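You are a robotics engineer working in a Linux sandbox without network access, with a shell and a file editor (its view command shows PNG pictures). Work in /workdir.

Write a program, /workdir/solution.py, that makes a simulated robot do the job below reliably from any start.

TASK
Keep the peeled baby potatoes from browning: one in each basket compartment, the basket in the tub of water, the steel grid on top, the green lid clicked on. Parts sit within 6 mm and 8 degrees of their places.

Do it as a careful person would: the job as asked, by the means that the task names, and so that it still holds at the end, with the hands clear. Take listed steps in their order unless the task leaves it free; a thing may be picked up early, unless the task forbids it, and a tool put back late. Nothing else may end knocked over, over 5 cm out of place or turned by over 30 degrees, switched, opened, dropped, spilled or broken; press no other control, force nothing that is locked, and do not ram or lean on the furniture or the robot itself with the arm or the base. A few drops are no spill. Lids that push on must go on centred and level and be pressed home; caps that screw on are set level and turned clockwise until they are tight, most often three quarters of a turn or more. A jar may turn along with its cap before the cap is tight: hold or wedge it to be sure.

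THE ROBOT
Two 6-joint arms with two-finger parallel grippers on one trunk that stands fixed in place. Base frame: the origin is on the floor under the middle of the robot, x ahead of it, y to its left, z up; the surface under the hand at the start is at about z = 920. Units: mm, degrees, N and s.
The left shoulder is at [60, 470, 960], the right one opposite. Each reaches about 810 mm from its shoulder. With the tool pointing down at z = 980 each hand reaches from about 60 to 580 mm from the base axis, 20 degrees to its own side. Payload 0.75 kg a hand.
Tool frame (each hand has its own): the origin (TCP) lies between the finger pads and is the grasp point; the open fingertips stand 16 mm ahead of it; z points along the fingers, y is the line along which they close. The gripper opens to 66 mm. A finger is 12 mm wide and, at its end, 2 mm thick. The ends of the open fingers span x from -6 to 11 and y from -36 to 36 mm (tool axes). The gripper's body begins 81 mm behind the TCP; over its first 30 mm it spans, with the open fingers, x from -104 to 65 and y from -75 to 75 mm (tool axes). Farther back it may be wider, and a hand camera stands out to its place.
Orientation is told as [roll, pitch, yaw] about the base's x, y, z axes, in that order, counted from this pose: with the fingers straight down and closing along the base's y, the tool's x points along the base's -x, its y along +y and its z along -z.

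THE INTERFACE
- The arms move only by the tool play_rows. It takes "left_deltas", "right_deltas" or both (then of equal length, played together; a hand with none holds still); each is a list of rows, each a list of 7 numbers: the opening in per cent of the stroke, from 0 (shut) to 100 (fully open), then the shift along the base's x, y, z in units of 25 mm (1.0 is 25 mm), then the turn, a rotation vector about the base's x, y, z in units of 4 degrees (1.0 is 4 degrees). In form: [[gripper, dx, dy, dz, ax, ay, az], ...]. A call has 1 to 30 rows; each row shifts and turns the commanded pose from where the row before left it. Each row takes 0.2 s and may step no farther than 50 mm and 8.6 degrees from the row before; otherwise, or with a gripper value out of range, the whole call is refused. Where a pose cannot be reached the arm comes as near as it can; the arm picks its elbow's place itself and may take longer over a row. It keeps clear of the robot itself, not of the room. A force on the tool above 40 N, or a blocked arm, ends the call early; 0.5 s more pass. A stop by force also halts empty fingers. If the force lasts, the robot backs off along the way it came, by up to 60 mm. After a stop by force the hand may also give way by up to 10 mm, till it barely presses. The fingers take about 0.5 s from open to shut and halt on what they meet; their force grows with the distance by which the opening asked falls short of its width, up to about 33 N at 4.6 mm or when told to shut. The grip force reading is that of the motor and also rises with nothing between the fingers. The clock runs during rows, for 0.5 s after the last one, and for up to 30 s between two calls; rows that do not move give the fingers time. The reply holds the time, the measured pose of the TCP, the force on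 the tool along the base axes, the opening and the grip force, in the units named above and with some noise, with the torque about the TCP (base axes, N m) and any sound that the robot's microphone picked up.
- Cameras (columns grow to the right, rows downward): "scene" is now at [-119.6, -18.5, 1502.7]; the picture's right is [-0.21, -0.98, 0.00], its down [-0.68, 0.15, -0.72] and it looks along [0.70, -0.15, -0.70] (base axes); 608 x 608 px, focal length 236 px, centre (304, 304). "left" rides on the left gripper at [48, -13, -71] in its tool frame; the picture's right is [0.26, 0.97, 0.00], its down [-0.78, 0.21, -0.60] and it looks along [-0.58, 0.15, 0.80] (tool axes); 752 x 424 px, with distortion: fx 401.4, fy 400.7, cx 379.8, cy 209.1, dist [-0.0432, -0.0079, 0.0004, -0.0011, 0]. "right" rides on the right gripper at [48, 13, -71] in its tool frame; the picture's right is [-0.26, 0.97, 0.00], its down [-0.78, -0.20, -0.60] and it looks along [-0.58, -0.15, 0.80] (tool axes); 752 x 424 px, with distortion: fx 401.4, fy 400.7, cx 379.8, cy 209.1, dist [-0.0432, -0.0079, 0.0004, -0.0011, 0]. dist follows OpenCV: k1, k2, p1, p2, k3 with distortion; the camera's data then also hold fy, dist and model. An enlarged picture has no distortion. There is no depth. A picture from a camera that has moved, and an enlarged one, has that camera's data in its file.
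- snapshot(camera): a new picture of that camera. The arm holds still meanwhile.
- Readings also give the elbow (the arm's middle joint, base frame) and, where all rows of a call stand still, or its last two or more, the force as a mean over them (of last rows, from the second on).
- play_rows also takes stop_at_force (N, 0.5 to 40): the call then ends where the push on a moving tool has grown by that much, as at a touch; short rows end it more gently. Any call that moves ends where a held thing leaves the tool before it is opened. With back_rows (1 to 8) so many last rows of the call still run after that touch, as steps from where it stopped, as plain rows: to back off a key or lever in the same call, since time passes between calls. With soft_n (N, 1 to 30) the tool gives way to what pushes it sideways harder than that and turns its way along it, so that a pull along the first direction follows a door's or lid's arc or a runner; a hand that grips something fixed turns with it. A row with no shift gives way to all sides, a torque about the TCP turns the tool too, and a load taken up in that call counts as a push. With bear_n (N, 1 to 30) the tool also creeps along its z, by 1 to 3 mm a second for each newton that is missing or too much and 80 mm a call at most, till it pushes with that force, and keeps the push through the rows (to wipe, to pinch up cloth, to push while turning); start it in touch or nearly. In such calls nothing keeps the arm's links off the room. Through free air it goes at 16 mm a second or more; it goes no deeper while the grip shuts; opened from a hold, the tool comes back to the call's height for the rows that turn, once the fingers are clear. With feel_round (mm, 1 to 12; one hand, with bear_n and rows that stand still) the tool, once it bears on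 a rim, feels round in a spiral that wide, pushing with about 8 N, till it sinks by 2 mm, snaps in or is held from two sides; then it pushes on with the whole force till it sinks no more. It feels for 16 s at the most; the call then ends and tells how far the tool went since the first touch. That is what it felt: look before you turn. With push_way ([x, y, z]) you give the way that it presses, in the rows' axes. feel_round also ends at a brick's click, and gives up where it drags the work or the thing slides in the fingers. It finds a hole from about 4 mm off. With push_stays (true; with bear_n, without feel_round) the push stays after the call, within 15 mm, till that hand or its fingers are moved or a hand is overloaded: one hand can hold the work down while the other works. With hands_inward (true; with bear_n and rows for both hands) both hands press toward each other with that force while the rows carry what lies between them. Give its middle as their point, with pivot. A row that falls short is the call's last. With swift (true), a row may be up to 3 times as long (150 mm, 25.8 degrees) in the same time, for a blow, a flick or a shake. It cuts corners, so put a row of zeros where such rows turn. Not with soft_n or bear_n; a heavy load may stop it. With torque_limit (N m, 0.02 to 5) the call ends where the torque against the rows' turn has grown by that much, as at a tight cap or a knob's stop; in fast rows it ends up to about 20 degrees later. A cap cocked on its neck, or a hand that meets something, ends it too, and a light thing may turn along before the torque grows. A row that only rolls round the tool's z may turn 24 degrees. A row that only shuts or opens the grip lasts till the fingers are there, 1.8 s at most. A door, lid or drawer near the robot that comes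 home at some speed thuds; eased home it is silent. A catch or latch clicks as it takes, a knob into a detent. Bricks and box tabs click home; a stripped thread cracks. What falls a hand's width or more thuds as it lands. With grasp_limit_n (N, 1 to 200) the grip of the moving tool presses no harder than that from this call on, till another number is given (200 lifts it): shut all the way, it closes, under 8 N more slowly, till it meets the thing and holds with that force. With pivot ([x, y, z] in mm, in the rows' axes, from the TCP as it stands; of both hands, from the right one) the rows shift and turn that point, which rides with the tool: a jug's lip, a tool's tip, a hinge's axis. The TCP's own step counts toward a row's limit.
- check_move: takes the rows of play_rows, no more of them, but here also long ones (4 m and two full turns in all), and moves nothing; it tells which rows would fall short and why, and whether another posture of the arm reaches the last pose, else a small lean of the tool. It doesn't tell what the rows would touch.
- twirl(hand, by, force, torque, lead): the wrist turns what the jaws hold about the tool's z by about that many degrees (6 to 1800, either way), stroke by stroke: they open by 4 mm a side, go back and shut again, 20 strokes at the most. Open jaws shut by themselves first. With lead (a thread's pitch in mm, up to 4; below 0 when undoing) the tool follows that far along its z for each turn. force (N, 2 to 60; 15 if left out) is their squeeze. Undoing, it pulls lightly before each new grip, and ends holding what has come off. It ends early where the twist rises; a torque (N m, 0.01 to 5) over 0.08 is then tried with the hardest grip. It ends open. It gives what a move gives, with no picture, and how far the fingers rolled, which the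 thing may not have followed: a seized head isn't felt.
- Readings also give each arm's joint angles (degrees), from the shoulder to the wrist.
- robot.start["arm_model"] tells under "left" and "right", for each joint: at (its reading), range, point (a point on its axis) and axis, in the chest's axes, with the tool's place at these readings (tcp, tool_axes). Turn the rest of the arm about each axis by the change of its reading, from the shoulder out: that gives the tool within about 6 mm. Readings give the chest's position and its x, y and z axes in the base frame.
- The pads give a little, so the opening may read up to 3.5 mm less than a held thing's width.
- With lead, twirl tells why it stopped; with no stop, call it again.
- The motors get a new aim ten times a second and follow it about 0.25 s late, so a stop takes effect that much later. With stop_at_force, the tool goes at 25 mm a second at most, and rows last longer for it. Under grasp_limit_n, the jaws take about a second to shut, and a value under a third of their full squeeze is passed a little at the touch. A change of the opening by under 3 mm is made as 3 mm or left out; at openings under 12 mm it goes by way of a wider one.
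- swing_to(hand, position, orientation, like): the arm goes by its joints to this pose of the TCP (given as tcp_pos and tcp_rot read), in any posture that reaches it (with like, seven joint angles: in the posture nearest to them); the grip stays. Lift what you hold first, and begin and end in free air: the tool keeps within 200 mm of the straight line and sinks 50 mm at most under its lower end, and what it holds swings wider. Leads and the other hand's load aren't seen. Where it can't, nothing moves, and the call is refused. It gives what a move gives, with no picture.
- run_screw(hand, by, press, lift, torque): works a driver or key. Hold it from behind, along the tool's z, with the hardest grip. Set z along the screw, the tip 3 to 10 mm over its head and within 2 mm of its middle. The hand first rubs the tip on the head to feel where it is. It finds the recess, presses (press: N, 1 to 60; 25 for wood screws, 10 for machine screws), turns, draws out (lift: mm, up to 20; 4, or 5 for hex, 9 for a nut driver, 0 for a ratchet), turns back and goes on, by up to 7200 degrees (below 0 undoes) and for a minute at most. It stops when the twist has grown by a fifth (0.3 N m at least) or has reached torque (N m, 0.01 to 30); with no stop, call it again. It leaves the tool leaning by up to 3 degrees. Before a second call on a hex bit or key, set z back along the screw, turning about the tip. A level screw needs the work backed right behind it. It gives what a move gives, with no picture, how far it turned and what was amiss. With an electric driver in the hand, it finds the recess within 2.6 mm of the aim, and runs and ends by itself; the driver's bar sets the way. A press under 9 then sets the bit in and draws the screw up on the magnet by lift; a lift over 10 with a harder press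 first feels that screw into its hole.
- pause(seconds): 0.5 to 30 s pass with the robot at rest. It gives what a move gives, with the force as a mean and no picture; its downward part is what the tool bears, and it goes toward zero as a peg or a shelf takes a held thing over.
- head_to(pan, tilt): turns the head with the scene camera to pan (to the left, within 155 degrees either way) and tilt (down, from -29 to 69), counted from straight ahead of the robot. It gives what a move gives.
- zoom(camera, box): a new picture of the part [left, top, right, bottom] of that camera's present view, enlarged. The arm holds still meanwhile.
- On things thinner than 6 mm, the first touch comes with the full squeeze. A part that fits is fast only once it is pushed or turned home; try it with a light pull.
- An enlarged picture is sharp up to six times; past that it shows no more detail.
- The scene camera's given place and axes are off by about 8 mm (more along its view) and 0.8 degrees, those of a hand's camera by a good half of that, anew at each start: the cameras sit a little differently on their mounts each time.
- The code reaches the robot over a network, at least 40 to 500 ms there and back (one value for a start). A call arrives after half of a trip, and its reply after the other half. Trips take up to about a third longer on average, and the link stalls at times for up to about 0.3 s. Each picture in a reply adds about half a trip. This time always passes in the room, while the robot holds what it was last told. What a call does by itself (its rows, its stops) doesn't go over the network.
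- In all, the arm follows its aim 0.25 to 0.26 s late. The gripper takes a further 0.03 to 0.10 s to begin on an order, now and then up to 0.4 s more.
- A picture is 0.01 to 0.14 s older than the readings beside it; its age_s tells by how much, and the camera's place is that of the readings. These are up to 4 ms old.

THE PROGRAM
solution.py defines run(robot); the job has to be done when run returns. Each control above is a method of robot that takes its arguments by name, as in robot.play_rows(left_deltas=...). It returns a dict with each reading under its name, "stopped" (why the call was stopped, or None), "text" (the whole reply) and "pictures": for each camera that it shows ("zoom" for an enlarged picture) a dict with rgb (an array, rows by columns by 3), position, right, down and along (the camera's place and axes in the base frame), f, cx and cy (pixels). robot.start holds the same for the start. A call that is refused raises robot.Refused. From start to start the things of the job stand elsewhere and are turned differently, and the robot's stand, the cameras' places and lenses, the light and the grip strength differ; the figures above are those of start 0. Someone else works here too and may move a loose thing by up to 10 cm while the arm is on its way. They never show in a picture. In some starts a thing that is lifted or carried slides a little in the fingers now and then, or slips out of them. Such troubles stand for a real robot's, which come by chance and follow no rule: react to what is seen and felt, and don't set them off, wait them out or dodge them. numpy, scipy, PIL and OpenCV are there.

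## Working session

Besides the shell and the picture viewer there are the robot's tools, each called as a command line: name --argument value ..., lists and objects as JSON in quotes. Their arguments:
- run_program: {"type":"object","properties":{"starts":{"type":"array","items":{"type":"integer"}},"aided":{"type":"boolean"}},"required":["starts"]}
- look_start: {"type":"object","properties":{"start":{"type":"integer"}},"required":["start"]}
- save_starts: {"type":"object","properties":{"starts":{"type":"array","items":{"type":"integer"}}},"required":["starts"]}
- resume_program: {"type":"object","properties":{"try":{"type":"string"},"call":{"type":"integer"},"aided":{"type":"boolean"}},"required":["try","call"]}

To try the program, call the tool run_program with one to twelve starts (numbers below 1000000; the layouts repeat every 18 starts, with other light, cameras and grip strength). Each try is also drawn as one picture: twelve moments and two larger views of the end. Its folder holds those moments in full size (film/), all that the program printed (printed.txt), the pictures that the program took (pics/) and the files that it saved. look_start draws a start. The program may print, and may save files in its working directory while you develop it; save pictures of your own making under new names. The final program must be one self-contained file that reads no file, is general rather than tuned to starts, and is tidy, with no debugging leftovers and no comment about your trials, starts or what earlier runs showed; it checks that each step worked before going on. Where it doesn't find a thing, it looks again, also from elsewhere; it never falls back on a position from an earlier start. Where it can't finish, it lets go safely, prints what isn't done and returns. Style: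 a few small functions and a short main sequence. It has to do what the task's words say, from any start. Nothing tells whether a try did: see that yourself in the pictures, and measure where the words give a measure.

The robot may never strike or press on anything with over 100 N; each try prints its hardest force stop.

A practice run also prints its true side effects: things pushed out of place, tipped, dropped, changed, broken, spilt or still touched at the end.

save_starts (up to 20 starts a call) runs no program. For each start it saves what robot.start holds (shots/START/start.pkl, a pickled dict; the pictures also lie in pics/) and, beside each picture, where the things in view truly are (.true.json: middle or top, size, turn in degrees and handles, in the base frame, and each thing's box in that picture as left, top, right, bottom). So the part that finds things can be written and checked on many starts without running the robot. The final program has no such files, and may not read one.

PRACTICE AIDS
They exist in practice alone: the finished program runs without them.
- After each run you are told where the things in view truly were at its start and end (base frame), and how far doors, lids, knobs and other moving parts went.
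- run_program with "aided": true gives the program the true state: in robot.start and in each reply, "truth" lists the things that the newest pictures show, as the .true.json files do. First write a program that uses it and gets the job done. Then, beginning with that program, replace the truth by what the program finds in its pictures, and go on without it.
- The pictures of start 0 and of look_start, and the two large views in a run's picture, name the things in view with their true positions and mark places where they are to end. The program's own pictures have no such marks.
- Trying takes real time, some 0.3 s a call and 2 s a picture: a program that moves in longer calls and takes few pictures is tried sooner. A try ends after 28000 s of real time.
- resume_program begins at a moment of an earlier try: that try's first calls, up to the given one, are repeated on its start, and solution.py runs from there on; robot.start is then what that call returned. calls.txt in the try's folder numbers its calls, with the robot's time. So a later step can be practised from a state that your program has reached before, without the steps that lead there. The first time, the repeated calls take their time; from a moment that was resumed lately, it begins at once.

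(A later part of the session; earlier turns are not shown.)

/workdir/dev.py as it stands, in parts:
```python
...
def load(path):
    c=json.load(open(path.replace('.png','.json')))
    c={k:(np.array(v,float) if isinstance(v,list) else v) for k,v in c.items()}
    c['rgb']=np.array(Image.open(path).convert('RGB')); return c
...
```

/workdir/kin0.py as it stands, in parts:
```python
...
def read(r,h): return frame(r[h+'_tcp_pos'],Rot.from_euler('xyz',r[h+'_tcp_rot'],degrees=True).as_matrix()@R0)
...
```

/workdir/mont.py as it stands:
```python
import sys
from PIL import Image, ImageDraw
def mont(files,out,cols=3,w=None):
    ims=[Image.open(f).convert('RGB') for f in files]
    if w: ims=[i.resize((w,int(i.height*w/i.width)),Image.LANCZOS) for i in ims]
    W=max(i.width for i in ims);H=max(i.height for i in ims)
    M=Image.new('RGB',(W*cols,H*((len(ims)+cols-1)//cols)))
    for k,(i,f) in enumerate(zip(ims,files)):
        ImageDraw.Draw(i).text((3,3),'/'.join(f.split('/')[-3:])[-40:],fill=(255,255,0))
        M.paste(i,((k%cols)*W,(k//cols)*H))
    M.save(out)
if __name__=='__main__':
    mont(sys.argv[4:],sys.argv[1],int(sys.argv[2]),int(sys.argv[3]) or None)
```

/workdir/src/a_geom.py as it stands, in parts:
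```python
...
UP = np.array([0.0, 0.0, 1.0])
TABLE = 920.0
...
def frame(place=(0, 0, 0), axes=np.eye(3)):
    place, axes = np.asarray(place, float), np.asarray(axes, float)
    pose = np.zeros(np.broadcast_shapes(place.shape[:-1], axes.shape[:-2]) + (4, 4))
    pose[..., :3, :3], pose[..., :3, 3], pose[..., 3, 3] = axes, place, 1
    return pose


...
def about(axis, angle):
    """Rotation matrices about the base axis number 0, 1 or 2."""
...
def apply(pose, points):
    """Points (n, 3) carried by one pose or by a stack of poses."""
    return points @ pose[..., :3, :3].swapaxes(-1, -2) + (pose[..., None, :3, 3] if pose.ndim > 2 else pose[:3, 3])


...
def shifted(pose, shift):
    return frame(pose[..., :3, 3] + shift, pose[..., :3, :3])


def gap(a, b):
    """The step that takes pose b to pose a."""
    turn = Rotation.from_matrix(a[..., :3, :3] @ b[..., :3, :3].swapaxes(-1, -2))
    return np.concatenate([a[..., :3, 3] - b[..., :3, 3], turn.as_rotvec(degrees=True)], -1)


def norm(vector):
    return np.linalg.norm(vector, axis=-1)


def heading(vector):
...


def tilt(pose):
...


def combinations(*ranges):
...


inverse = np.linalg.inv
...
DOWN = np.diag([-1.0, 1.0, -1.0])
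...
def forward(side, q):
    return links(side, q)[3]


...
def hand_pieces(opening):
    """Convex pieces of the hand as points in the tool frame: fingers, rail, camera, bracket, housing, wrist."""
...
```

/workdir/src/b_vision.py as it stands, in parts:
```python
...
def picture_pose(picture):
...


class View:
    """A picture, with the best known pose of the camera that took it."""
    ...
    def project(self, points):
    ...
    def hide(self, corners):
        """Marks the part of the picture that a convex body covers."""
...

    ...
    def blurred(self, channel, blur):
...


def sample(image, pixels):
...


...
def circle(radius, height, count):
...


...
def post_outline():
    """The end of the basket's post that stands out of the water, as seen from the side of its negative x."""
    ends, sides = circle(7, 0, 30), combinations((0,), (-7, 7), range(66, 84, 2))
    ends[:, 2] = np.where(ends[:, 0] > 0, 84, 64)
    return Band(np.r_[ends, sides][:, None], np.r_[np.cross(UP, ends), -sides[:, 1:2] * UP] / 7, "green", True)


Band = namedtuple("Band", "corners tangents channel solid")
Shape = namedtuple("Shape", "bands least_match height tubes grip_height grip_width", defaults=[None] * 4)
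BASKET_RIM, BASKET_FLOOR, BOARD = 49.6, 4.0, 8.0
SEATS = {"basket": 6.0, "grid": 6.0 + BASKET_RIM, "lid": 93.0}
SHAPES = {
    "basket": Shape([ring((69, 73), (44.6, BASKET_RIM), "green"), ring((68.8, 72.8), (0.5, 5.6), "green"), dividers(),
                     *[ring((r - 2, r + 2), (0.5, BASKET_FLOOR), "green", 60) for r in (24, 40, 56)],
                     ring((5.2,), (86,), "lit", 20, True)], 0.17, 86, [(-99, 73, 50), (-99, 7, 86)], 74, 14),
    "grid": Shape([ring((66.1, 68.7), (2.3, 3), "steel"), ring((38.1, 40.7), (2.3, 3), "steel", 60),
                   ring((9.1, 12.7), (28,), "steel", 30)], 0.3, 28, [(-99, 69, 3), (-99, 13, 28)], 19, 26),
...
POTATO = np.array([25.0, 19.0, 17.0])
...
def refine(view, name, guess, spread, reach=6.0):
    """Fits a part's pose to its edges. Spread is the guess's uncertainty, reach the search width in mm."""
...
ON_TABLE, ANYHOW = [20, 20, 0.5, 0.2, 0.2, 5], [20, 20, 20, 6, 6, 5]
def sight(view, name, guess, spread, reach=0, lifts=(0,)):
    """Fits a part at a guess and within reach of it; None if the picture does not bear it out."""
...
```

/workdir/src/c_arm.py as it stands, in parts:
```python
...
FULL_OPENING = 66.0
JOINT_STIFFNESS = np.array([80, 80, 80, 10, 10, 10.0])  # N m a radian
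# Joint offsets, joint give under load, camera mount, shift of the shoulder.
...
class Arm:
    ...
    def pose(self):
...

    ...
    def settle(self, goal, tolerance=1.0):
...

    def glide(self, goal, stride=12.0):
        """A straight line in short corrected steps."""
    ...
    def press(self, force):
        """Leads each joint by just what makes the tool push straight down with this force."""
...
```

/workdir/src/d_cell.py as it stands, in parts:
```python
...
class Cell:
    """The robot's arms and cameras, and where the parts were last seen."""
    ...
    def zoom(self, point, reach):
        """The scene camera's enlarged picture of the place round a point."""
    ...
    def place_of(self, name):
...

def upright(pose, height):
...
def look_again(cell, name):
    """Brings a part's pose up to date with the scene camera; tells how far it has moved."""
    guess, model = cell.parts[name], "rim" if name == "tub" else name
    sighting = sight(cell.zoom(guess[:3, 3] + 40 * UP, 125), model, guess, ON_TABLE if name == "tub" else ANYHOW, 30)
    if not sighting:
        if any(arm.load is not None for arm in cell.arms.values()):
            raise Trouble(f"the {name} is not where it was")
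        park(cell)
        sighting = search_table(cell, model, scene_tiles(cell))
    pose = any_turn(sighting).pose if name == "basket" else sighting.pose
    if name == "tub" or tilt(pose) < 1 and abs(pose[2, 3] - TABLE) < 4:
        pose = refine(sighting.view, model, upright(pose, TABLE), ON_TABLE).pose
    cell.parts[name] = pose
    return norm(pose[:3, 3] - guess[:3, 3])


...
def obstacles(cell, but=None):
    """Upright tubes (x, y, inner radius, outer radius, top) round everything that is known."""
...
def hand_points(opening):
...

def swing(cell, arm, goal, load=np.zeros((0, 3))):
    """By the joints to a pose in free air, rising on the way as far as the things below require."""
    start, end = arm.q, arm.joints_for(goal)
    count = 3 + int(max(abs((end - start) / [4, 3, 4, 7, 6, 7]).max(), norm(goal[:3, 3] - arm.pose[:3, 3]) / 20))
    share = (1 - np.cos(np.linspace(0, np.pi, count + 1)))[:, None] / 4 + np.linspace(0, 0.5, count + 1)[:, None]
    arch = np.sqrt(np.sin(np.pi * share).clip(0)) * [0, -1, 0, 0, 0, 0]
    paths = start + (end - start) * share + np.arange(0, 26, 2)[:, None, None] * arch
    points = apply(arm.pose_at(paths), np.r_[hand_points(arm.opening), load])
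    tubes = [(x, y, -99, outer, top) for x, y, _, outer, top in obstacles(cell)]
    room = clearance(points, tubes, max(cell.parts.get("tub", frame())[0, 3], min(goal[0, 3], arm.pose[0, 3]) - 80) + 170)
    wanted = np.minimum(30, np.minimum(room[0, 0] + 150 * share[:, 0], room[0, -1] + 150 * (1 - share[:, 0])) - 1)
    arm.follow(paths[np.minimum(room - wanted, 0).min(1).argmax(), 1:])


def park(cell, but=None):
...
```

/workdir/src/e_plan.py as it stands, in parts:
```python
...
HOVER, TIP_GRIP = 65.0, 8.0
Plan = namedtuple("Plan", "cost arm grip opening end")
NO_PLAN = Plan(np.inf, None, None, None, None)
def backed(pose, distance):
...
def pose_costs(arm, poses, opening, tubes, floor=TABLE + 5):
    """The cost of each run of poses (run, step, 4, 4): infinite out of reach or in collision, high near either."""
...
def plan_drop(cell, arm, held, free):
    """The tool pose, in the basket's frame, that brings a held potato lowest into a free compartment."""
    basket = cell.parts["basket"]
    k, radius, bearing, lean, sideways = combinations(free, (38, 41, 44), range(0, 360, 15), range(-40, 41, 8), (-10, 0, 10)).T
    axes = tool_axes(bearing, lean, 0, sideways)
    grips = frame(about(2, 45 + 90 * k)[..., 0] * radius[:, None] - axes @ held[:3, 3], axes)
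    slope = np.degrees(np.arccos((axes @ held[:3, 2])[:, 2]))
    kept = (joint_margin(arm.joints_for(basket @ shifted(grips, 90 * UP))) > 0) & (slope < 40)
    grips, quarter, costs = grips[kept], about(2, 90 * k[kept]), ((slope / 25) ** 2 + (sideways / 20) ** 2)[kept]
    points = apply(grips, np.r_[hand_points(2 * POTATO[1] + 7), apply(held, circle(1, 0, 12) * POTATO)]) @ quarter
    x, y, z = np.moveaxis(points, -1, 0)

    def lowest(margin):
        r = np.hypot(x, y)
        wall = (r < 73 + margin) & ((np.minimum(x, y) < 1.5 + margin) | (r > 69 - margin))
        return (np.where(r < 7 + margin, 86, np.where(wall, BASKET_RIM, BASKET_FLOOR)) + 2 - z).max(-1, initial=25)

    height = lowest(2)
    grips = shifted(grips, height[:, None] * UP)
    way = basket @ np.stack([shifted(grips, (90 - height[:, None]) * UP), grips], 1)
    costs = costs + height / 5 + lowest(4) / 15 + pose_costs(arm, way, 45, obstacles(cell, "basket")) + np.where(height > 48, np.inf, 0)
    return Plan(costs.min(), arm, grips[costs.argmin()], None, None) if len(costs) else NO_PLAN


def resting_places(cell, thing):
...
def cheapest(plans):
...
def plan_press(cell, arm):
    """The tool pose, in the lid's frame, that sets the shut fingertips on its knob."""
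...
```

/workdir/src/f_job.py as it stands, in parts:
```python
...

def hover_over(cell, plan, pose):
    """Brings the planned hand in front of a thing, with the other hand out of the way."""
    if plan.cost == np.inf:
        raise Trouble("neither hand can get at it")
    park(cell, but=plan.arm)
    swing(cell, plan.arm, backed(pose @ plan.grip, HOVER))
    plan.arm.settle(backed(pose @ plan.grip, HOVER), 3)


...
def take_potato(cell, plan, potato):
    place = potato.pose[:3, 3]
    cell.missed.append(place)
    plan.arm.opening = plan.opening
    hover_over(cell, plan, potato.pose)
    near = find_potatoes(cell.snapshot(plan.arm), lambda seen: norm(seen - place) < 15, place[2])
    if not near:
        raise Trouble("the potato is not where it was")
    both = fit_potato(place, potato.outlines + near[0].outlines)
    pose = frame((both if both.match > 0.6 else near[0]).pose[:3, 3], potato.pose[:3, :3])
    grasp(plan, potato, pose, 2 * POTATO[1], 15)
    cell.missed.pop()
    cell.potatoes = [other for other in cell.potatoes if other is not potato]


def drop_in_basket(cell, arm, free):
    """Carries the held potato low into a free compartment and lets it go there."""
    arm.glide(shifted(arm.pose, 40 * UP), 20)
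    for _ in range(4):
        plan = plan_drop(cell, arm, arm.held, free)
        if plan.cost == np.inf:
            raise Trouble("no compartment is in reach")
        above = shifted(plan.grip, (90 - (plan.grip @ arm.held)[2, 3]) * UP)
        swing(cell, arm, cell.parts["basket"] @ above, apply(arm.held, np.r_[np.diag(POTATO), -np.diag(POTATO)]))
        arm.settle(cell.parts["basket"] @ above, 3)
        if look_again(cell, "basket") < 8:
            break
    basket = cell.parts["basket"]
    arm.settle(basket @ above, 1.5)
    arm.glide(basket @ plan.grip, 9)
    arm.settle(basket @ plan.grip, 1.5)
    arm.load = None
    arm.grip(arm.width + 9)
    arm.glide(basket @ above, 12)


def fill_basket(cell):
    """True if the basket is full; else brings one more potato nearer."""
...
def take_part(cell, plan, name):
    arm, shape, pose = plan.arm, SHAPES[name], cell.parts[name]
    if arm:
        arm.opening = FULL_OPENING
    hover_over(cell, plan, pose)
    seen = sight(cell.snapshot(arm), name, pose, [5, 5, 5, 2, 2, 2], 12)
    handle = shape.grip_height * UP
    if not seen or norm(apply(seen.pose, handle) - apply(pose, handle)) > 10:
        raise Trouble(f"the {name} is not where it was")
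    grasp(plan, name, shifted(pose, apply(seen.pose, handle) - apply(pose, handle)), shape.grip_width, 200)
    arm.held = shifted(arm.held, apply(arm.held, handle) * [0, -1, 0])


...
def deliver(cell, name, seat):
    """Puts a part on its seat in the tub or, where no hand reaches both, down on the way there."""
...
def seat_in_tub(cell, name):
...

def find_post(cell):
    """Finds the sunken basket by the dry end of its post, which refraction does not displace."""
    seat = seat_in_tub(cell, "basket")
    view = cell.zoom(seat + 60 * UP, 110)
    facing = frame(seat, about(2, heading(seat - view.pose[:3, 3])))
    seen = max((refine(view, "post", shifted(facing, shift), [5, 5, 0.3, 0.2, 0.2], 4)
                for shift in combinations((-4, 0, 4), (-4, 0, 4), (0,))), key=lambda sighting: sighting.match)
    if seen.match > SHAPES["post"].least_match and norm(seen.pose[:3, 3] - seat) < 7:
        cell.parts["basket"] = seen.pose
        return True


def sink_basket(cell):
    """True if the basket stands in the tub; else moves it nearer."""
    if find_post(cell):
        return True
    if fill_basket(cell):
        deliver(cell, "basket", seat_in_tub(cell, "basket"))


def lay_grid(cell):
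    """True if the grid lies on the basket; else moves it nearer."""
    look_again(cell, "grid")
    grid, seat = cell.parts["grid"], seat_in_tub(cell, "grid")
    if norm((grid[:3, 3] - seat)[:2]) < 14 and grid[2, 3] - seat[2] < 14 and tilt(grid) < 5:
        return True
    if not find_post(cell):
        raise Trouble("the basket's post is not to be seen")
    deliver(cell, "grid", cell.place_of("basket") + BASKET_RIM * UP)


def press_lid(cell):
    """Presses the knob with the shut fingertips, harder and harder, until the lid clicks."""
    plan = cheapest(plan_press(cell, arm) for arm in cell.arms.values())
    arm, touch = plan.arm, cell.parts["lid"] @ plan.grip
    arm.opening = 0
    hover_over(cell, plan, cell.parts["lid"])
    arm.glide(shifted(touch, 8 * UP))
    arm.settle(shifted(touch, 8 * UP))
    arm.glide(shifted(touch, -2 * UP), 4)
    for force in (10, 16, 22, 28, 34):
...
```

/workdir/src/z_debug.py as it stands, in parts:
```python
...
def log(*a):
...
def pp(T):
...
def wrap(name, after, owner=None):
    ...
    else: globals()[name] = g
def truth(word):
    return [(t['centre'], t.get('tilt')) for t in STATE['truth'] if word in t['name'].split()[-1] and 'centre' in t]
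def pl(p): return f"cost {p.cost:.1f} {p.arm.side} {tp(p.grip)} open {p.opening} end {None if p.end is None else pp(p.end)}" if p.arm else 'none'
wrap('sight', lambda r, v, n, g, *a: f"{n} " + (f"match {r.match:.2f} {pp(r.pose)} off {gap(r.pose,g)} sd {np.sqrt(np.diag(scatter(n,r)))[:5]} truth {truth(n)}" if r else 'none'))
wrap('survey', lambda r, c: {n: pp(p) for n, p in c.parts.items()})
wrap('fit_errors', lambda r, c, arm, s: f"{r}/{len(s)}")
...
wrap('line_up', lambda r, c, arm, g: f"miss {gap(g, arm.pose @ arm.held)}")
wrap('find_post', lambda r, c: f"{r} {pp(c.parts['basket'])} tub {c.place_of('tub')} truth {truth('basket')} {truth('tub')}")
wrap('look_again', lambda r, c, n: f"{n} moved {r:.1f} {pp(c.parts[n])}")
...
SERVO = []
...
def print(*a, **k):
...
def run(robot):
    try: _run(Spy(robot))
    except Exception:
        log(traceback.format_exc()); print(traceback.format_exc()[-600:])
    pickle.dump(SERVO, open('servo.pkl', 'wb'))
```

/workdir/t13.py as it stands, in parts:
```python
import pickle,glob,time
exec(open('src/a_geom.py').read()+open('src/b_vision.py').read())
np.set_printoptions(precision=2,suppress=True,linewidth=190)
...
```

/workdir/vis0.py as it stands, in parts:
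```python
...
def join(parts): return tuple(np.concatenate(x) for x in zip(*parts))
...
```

View /workdir/runs/008_start0/film.png

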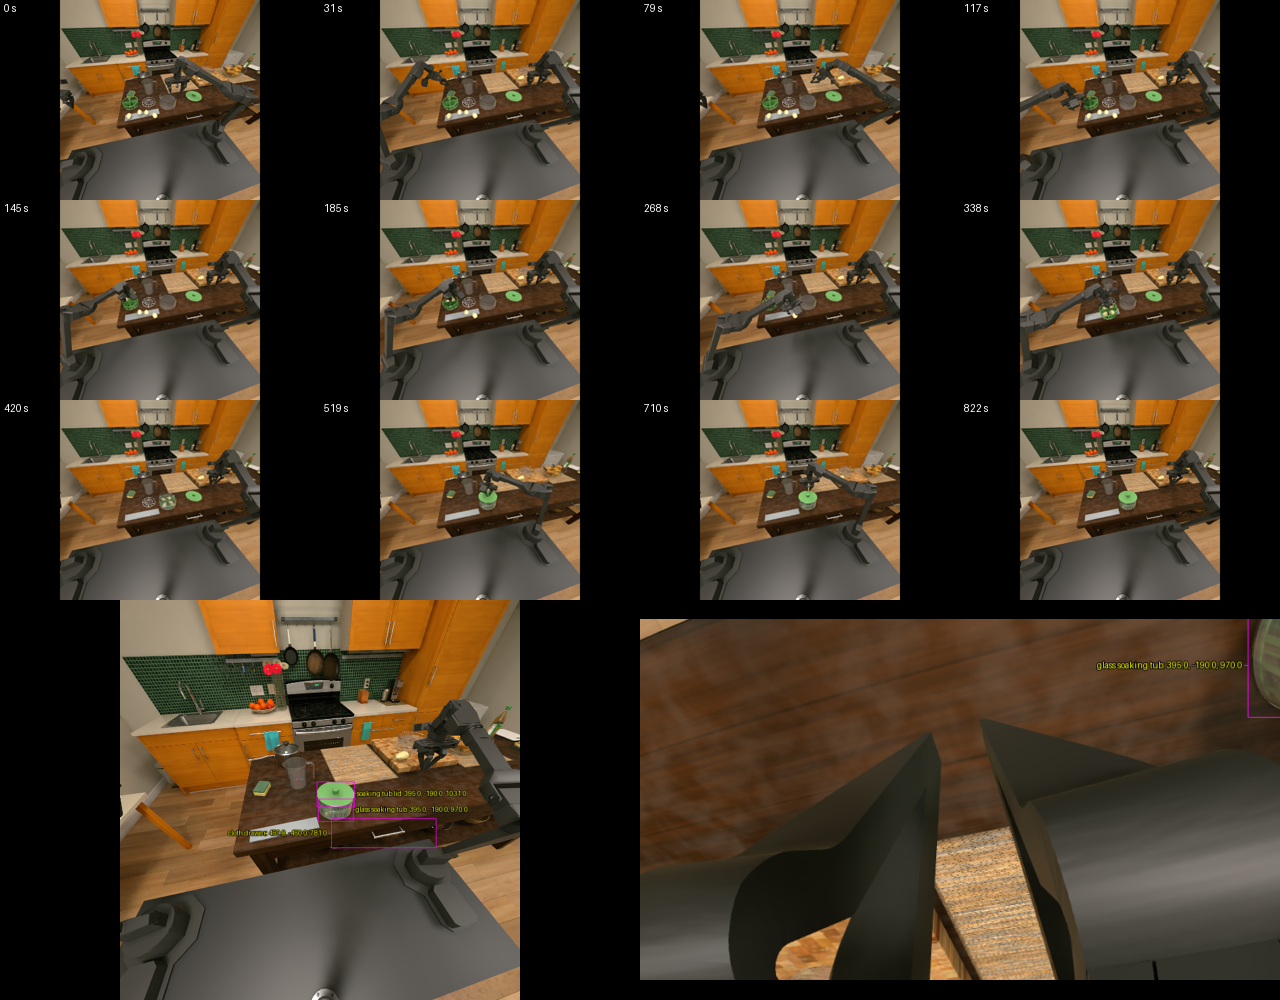

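```bash
cd /workdir; grep -c TEXT runs/008_start0/log.txt; grep -E "TEXT|press [0-9]" runs/008_start0/log.txt | cut -c1-200; cat > t16.py <<'EOF'
import pickle,sys
exec(open('src/a_geom.py').read())
np.set_printoptions(precision=2, suppress=True)
S=pickle.load(open(sys.argv[1]+'/servo.pkl','rb'))
for side in ('left','right'):
    L=[];T=[]
    for s,aim,q,F,M in S:
        if s!=side: continue
        P=forward(s,q); J=gap(forward(s,q+np.eye(6)/100),P)*100  # per degree
        tau=np.degrees(J[:,:3])/1000@F+J[:,3:]@M
        L.append(aim-q);T.append(tau)
    L=np.array(L);T=np.array(T)
    for j in range(6):
        A=np.c_[np.radians(L[:,j]),np.ones(len(L))]; c=np.linalg.lstsq(A,-T[:,j],rcond=None)[0]
        print(side,j,'kp',c.round(2),'corr',np.corrcoef(L[:,j],-T[:,j])[0,1].round(2),'sd tau',T[:,j].std().round(2),'sd lead',L[:,j].std().round(2))
    if side=='right':
        for l,t in zip(L,T):
            if abs(t[1])>9: print(l,t)
EOF
python3 t16.py runs/008_start0
```

```text
1
[376 549s] TEXT heard: snap
[395 577s] press 10 N [ 382.6 -189.4 1064.9] lean 5 to 5 x 180 lead [0.2 3.1 2.1 0.4 0.9 0.2] force [ 4.6  3.9 31.4] (1 calls 8.1s)
[416 607s] press 10 N [ 382.7 -190.  1064.9] lean 5 to 4 x 180 lead [0.1 3.2 2.1 0.6 0.9 0. ] force [ 3.4  2.  30. ] (1 calls 7.3s)
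[436 637s] press 10 N [ 382.1 -190.2 1064.6] lean 5 to 2 x 180 lead [ 0.1  3.   2.1  0.5  0.7 -0. ] force [ 5.3  5.2 32.2] (1 calls 4.4s)
[456 666s] press 10 N [ 382.5 -188.9 1064.9] lean 5 to 4 x 180 lead [ 0.2  3.1  2.2  0.4  0.8 -0.1] force [ 3.2  2.4 30.3] (1 calls 7.1s)
[484 704s] press 10 N [ 381.9 -188.6 1064.9] lean 5 to 1 x 180 lead [ 0.   3.2  2.1  0.7  0.9 -0.1] force [ 5.   4.3 33.5] (1 calls 6.8s)
[507 736s] press 10 N [ 383.2 -189.1 1065. ] lean 5 to 4 x 180 lead [0.1 3.1 2.2 0.5 0.9 0. ] force [ 5.   3.  33.7] (1 calls 8.3s)
[535 774s] press 10 N [ 383.4 -189.8 1065. ] lean 5 to 2 x 180 lead [0.1 3.2 2.1 0.6 1.  0.1] force [ 4.5  3.1 31.2] (1 calls 6.1s)
[560 808s] press 10 N [ 382.3 -188.8 1064.7] lean 5 to 3 x 180 lead [0.1 3.3 1.9 0.5 1.1 0.1] force [ 1.8  0.7 32.2] (1 calls 7.5s)
left 0 kp [0.28 0.  ] corr 0.0 sd tau 0.32 sd lead 0.2
left 1 kp [ 8.38 -0.12] corr 0.12 sd tau 1.03 sd lead 0.85
left 2 kp [56.94  0.31] corr 0.52 sd tau 1.54 sd lead 0.81
left 3 kp [ 2.48 -0.01] corr 0.17 sd tau 0.11 sd lead 0.45
left 4 kp [-17.55   0.02] corr -0.21 sd tau 1.05 sd lead 0.73
left 5 kp [1.05 0.01] corr 0.24 sd tau 0.02 sd lead 0.3
right 0 kp [ 4.02 -0.02] corr 0.07 sd tau 0.23 sd lead 0.22
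right 1 kp [104.9   0.7] corr 0.68 sd tau 2.33 sd lead 0.87
right 2 kp [90.66  0.31] corr 0.58 sd tau 2.2 sd lead 0.81
right 3 kp [2.19 0.  ] corr 0.16 sd tau 0.11 sd lead 0.47
right 4 kp [-5.19  0.11] corr -0.07 sd tau 0.9 sd lead 0.67
right 5 kp [ 0.16 -0.  ] corr 0.04 sd tau 0.03 sd lead 0.35
[0.18 3.14 2.12 0.37 0.9  0.17] [ -0.01 -13.14 -11.03  -0.11  -1.79   0.02]
[0.05 3.16 2.1  0.6  0.9  0.05] [ -0.29 -12.77 -10.26  -0.32  -1.38   0.01]
[ 0.09  3.03  2.06  0.51  0.74 -0.03] [  0.19 -13.11 -11.3   -0.07  -1.85   0.05]
[ 0.16  3.06  2.24  0.44  0.77 -0.05] [ -0.11 -12.85 -10.31  -0.09  -1.34   0.03]
[ 0.05  3.16  2.12  0.67  0.86 -0.06] [  0.02 -13.97 -11.77  -0.17  -1.91   0.01]
[0.12 3.13 2.15 0.51 0.88 0.02] [ -0.44 -13.95 -11.49  -0.44  -1.56   0.03]
[0.08 3.19 2.08 0.59 0.95 0.07] [ -0.27 -13.1  -10.86  -0.29  -1.66   0.05]
[0.09 3.3  1.89 0.53 1.1  0.08] [ -0.28 -13.6  -10.21  -0.19  -0.63   0.01]
```

```bash
cd /workdir; ls runs/008_start0/pics/*.png | sed -n '48,75p' | xargs -n1 basename | tr '\n' ' '; ls -l --time-style=full-iso runs/008_start0/solution.py runs/008_start0/film.png solution.py | cut -c30-
```

```text
177_zoom.png 178_zoom.png 179_zoom.png 185_left.png 201_zoom.png 215_zoom.png 216_zoom.png 217_zoom.png 218_zoom.png 219_zoom.png 220_zoom.png 221_zoom.png 222_zoom.png 225_left.png 245_zoom.png 249_zoom.png 261_zoom.png 262_zoom.png 263_zoom.png 264_zoom.png 265_zoom.png 269_right.png 290_zoom.png 292_zoom.png 314_zoom.png 315_zoom.png 316_zoom.png 317_zoom.png 500 1970-01-01 00:00:00.000000000 +0000 runs/008_start0/film.png
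664 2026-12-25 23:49:21.295002590 +0000 runs/008_start0/solution.py
664 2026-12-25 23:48:27.181630757 +0000 solution.py
```

```bash
cd /workdir; ls runs/008_start0/pics/*.png | sed -n '76,95p' | xargs -n1 basename | tr '\n' ' '; F=($(ls runs/008_start0/pics/*.png | sed -n '76,95p')); python3 mont.py tmp/m.png 3 520 ${F[3]} ${F[4]} ${F[5]} ${F[10]} ${F[11]} ${F[12]}
```

```text
318_zoom.png 319_zoom.png 323_right.png 345_zoom.png 346_zoom.png 362_zoom.png 363_zoom.png 364_zoom.png 365_zoom.png 367_right.png 392_zoom.png 393_zoom.png 405_zoom.png 425_zoom.png 446_zoom.png 468_zoom.png 489_zoom.png 510_zoom.png 539_zoom.png 563_zoom.png 
```

View /workdir/tmp/m.png

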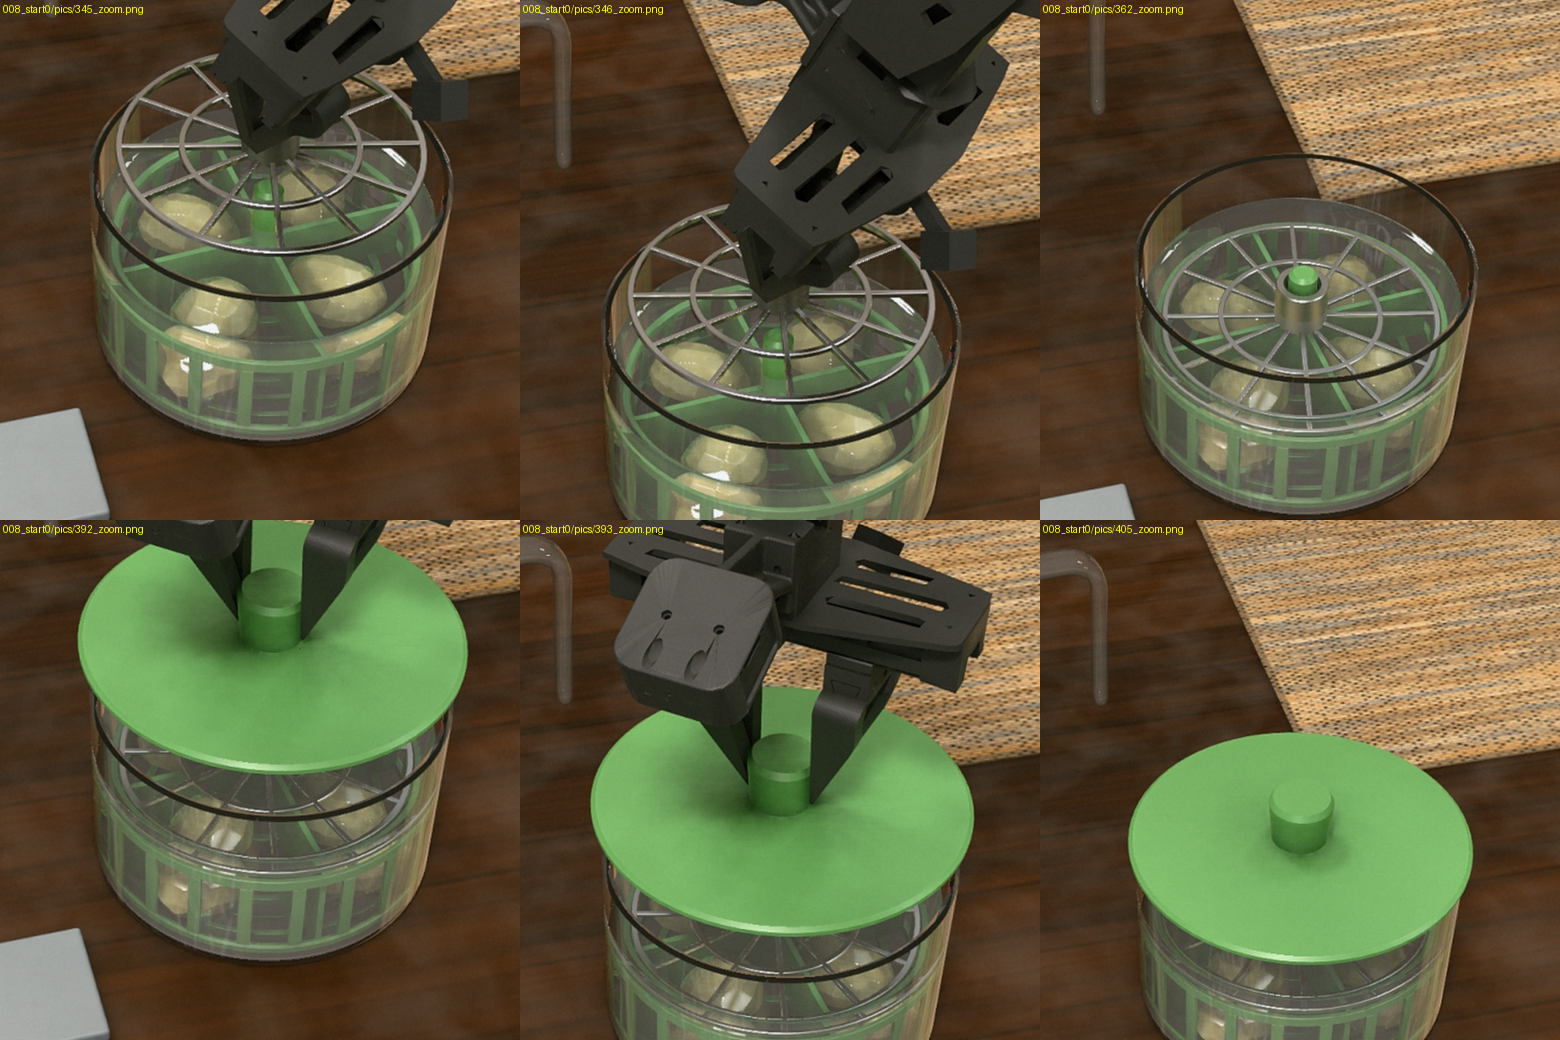

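```bash
cd /workdir; for d in runs/00[5-8]*; do echo $d $(stat -c %y $d/solution.py | cut -c12-19) $(stat -c %y $d/calls.txt | cut -c12-19) $(stat -c %y $d/printed.txt | cut -c12-19) $(stat -c %y $d | cut -c12-19) $(tail -1 $d/calls.txt); done; nproc; ps aux --sort=-%cpu | head -5 | cut -c1-200
```

```text
runs/005_start0 22:50:14 00:00:00 22:50:59 22:51:06 55 44.0 s play_rows
runs/005_start11 22:50:15 00:00:00 22:51:04 22:51:16 55 47.4 s play_rows
runs/005_start7 22:50:14 00:00:00 22:51:37 22:51:47 84 98.1 s snapshot
runs/006_start1 23:01:14 00:00:00 23:02:24 23:02:34 28 64.2 s snapshot
runs/006_start12 23:00:31 00:00:00 23:01:55 23:02:06 34 66.0 s snapshot
runs/006_start15 23:01:17 00:00:00 23:02:32 23:02:43 34 66.0 s snapshot
runs/006_start17 23:01:17 00:00:00 23:02:40 23:02:50 34 77.2 s snapshot
runs/006_start23 23:00:31 00:00:00 23:01:53 23:02:05 34 62.0 s snapshot
runs/006_start26 22:59:52 00:00:00 23:01:16 23:01:28 34 65.2 s snapshot
runs/006_start29 23:00:29 00:00:00 23:01:55 23:02:07 34 68.9 s snapshot
runs/006_start38 23:00:32 00:00:00 23:02:03 23:02:13 34 75.8 s snapshot
runs/006_start4 23:01:18 00:00:00 23:02:34 23:02:44 34 65.8 s snapshot
runs/006_start45 22:59:51 00:00:00 23:01:24 23:01:37 34 78.2 s snapshot
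runs/006_start50 22:59:48 00:00:00 23:01:08 23:01:22 34 64.5 s snapshot
runs/006_start67 22:59:52 00:00:00 23:01:29 23:01:43 34 82.3 s snapshot
runs/007_start0 23:30:45 00:00:00 23:30:45 23:39:32 315 475.7 s zoom
runs/008_start0 23:49:21 00:00:00 00:15:31 00:16:46 568 822.0 s play_rows
2
USER       PID %CPU %MEM    VSZ   RSS TTY      STAT START   TIME COMMAND
agent     2965  6.8  0.0   5708  2960 ?        S    00:18   0:00 bash /dev/fd/3
root         1  0.3  0.3  65556 13580 ?        S<Ll Dec25   0:24 /process_api --firecracker-init --addr 0.0.0.0:2024 --max-ws-buffer-size 32768 --block-local-connections --log-vsock-port 5002 --contro
root      1400  0.2  0.0      0     0 ?        I    Dec25   0:12 [kdamond.0]
```

```bash
cd /workdir; cat > t15.py <<'EOF'
import sys; sys.path.insert(0,'.')
exec(''.join(open(f'src/{n}.py').read() for n in ('a_geom','b_vision')))
from dev import load, overlay, circ
np.set_printoptions(precision=1, suppress=True)
c=load(f'runs/007_start0/pics/354_zoom.png')
v=View(c,picture_pose(c))
t=sight(v,'tub',frame([395,-190,920]),ANYHOW,30,(-15,0,15))
def post_outline(w):
    ends = circle(7, 0, 30); ends[:, 2] = np.where(ends[:, 0] > 0, 84, w)
    sides = combinations((0,), (-7, 7), np.arange(w+1, 84, 2))
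    tangents = np.r_[np.cross(UP, ends), -sides[:, 1:2] * UP] / 7
    return Band(np.r_[ends, sides][:, None], tangents, "green", True)
for n in ('319','362','363'):
  c=load(f'runs/008_start0/pics/{n}_zoom.png')
  v=View(c,picture_pose(c))
  for w in (64,75,76,77,78,79):
    SHAPES['post']=Shape([post_outline(w)],0.1,100,[],None,None)
    g=t.pose@frame(axes=about(2,heading(t.pose[:3,3]-v.pose[:3,3])))
    r=max([refine(v,'post',shifted(g,[dx,dy,6]),[5,5,.3,.2,.2,1],4) for dx in (-4,0,4) for dy in (-4,0,4)],key=lambda s:s.match)
    print(n,w,f"{r.match:.2f} {(inverse(t.pose)@r.pose)[:3,3]}")
EOF
python3 t15.py
```

```text
319 64 0.71 [-1.7  0.4  6. ]
319 75 0.53 [-1.7  0.4  6. ]
319 76 0.56 [-1.7  0.4  6. ]
319 77 0.56 [-1.8  0.4  6. ]
319 78 0.59 [-1.7  0.4  6. ]
319 79 0.59 [-1.8  0.4  6. ]
362 64 0.39 [-0.7 -0.   6. ]
362 75 0.47 [-0.6 -0.1  6. ]
362 76 0.58 [-0.5 -0.2  6. ]
362 77 0.68 [-0.6 -0.1  6. ]
362 78 0.50 [-0.9  0.   6. ]
362 79 0.62 [-0.6 -0.   6. ]
363 64 0.33 [-0.6 -0.1  6. ]
363 75 0.44 [-0.6 -0.1  6. ]
363 76 0.48 [-0.4 -0.1  6. ]
363 77 0.63 [-0.6 -0.1  6. ]
363 78 0.40 [-0.8  0.   6. ]
363 79 0.57 [-0.5 -0.1  6. ]
```

```bash
cd /workdir; python3 - <<'EOF'
def sub(path, old, new, count=1):
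    s=open(path).read(); assert old in s, (path, old); open(path,'w').write(s.replace(old,new,count))
b='src/b_vision.py'
sub(b,'''    """The end of the basket's post that stands out of the water, as seen from the side of its negative x."""
    ends, sides = circle(7, 0, 30), combinations((0,), (-7, 7), range(66, 84, 2))
    ends[:, 2] = np.where(ends[:, 0] > 0, 84, 64)
''','''    """The tip of the basket's post, which stands clear of water and grid, as seen from the side of its negative x."""
    ends, sides = circle(7, 0, 30), combinations((0,), (-7, 7), range(78, 84))
    ends[:, 2] = np.where(ends[:, 0] > 0, 84, 77)
''')
c='src/c_arm.py'
sub(c,"np.array([80, 80, 80, 10, 10, 10.0])","np.array([240, 240, 240, 60, 60, 60.0])")
d='src/d_cell.py'
sub(d,'''    sighting = sight(cell.zoom(guess[:3, 3] + 40 * UP, 125), model, guess, ON_TABLE if name == "tub" else ANYHOW, 30)
''','''    view = cell.zoom(guess[:3, 3] + 40 * UP, 125)
    for arm in cell.arms.values():
        view.hide(apply(arm.pose, load_points(arm)))
    sighting = sight(view, model, guess, ON_TABLE if name == "tub" else ANYHOW, 30)
''')
sub(d,'''def swing(cell, arm, goal, load=np.zeros((0, 3))):''','''def load_points(arm):
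    """Points round what the hand holds, in the tool frame."""
    if arm.load is None:
        return np.zeros((0, 3))
    if isinstance(arm.load, Potato):
        return apply(arm.held, np.r_[circle(1, 0, 12), [UP, -UP]] * POTATO)
    _, radius, top = SHAPES[arm.load].tubes[0]
    return apply(arm.held, np.r_[circle(radius, 0, 24), circle(radius, top, 24)])


def swing(cell, arm, goal):''')
sub(d,"np.r_[hand_points(arm.opening), load]","np.r_[hand_points(arm.opening), load_points(arm)]")
f='src/f_job.py'
sub(f,"@ above, apply(arm.held, np.r_[np.diag(POTATO), -np.diag(POTATO)]))","@ above)")
s=open(f).read()
i=s.index('def find_post')
s=s[:i]+'''def find_post(cell):
    """Finds the sunken basket by the tip of its post, which refraction does not displace; None if it is not there."""
    seat = seat_in_tub(cell, "basket")
    view = cell.zoom(seat + 60 * UP, 110)
    facing = frame(seat, about(2, heading(seat - view.pose[:3, 3])))
    seen = max((refine(view, "post", shifted(facing, shift), [5, 5, 0.3, 0.2, 0.2], 4)
                for shift in combinations((-4, 0, 4), (-4, 0, 4), (0,))), key=lambda sighting: sighting.match)
    if seen.match > SHAPES["post"].least_match and norm(seen.pose[:3, 3] - seat) < 7:
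        cell.parts["basket"] = seen.pose
        return seen


def sink_basket(cell):
    """True if the basket stands in the tub; else moves it nearer."""
    if find_post(cell):
        return True
    if fill_basket(cell):
        deliver(cell, "basket", seat_in_tub(cell, "basket"))


def hub_is_on(post):
    """Whether steel covers the post below its green tip."""
    spots = apply(post.pose, combinations((-6,), (-3, 0, 3), (70, 82))).reshape(3, 2, 3)
    shaft, tip = sample(post.view.blurred("green", 1), post.view.project(spots)).mean(0)
    return shaft < 0.45 * tip


def lay_grid(cell):
    """True if the grid lies on the basket; else moves it nearer."""
    post = find_post(cell)
    if post and hub_is_on(post):
        cell.parts["grid"] = shifted(post.pose, BASKET_RIM * UP)
        return True
    look_again(cell, "grid")
    deliver(cell, "grid", cell.place_of("basket") + BASKET_RIM * UP)


def clicked(cell):
    return any(word in arm.heard for arm in cell.arms.values() for word in ("snap", "click"))


def press_lid(cell):
    """Presses the knob with the shut fingertips, harder and harder, until the lid clicks."""
    plan = cheapest(plan_press(cell, arm) for arm in cell.arms.values())
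    hover_over(cell, plan, cell.parts["lid"], 0)
    arm, touch = plan.arm, cell.parts["lid"] @ plan.grip
    arm.glide(shifted(touch, 8 * UP))
    arm.settle(shifted(touch, 8 * UP))
    arm.glide(touch, 4)
    for force in range(5, 40, 4):
        if not clicked(cell):
            arm.press(force)
    arm.press(0)
    arm.glide(backed(arm.pose, HOVER), 15)


def close_lid(cell):
    """True if the lid has clicked home; else moves it nearer or presses it."""
    look_again(cell, "lid")
    offset = cell.place_of("lid") - upright(cell.parts["tub"], TABLE + SEATS["lid"])[:3, 3]
    if clicked(cell) and norm(offset) < 6 and tilt(cell.parts["lid"]) < 2:
        return True
    if norm(offset) < 5 and tilt(cell.parts["lid"]) < 1.5:
        press_lid(cell)
    else:
        for arm in cell.arms.values():
            arm.heard = ""
        deliver(cell, "lid", seat_in_tub(cell, "lid") + 1.5 * UP)
'''
s=s.replace('''def hover_over(cell, plan, pose):''','''def hover_over(cell, plan, pose, opening):''').replace('''    park(cell, but=plan.arm)
    swing(''','''    park(cell, but=plan.arm)
    plan.arm.opening = opening
    swing(''').replace('''    plan.arm.opening = plan.opening
    hover_over(cell, plan, potato.pose)''','''    hover_over(cell, plan, potato.pose, plan.opening)''').replace('''    if arm:
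        arm.opening = FULL_OPENING
    hover_over(cell, plan, pose)''','''    hover_over(cell, plan, pose, FULL_OPENING)''')
open(f,'w').write(s)
e='src/e_plan.py'
sub(e,'''    points = apply(grips, np.r_[hand_points(2 * POTATO[1] + 7), apply(held, circle(1, 0, 12) * POTATO)]) @ quarter
''','''    fingers = np.concatenate(hand_pieces(2 * POTATO[1] + 7)[:2])
    points = apply(grips, np.r_[fingers, apply(held, circle(1, 0, 12) * POTATO)]) @ quarter
''')
sub(e,'''pose_costs(arm, way, 45, obstacles(cell, "basket")) + np.where(height > 48, np.inf, 0)
    return Plan(costs.min(), arm, grips[costs.argmin()], None, None) if len(costs) else NO_PLAN''','''np.where(height > 48, np.inf, 0)
    kept = np.argsort(costs)[:600]
    costs = costs[kept] + pose_costs(arm, way[kept], 45, obstacles(cell, "basket"))
    return Plan(costs.min(), arm, grips[kept[costs.argmin()]], None, None) if len(costs) else NO_PLAN''')
z='src/z_debug.py'
sub(z,'''wrap('find_post', lambda r, c: f"{r} ''','''wrap('hub_is_on', lambda r, *a: r)
wrap('find_post', lambda r, c: f"{r and r.match} ''')
sub(z,"    pickle.dump(SERVO","    import resource; log('RSS MB', resource.getrusage(resource.RUSAGE_SELF).ru_maxrss // 1000, 'cpu', _time.process_time())\n    pickle.dump(SERVO")
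sub(z,"wrap('survey', lambda r, c: {n: pp(p) for n, p in c.parts.items()})","wrap('survey', lambda r, c: str({n: pp(p) for n, p in c.parts.items()}) + ' SCENE ' + str(c.scene_error.round(6).tolist()))")
sub(z,"def truth(word):\n    return [(t['centre'], t.get('tilt'))","def truth(word):\n    return [(*map(int, t['centre']), t.get('tilt'))")
EOF
./build.sh src/z_debug.py; cat > t17.py <<'EOF'
exec(''.join(open(f'src/{n}.py').read() for n in ('a_geom','b_vision','c_arm','d_cell','e_plan','f_job')))
import pickle,time,resource
class R: start=pickle.load(open('shots/0/start.pkl','rb'))
cell=Cell(R)
cell.parts={'grid':frame([452,-11,920]),'basket':frame([460,164,920]),'lid':frame([430,-500,920]),'tub':frame([383,-188,920])}
for arm in cell.arms.values():
  for free in ([0,1,2,3],[0],[1],[2],[3]):
    t=time.time(); p=plan_drop(cell,arm,frame([0,0,8],DOWN),free); print(arm.side,free,p.cost,time.time()-t)
print(resource.getrusage(resource.RUSAGE_SELF).ru_maxrss//1000)
EOF
python3 t17.py
```

```text
left [0, 1, 2, 3] 12.021839823315934 0.12944412231445312
left [0] 12.664810084135986 0.04367232322692871
left [1] 12.27427282723064 0.05140829086303711
left [2] 12.021839823315934 0.04567980766296387
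left [3] 12.684655973754811 0.04418301582336426
right [0, 1, 2, 3] inf 0.032143354415893555
right [0] inf 0.00864553451538086
right [1] inf 0.009530782699584961
right [2] inf 0.008729219436645508
right [3] inf 0.008760213851928711
138
```

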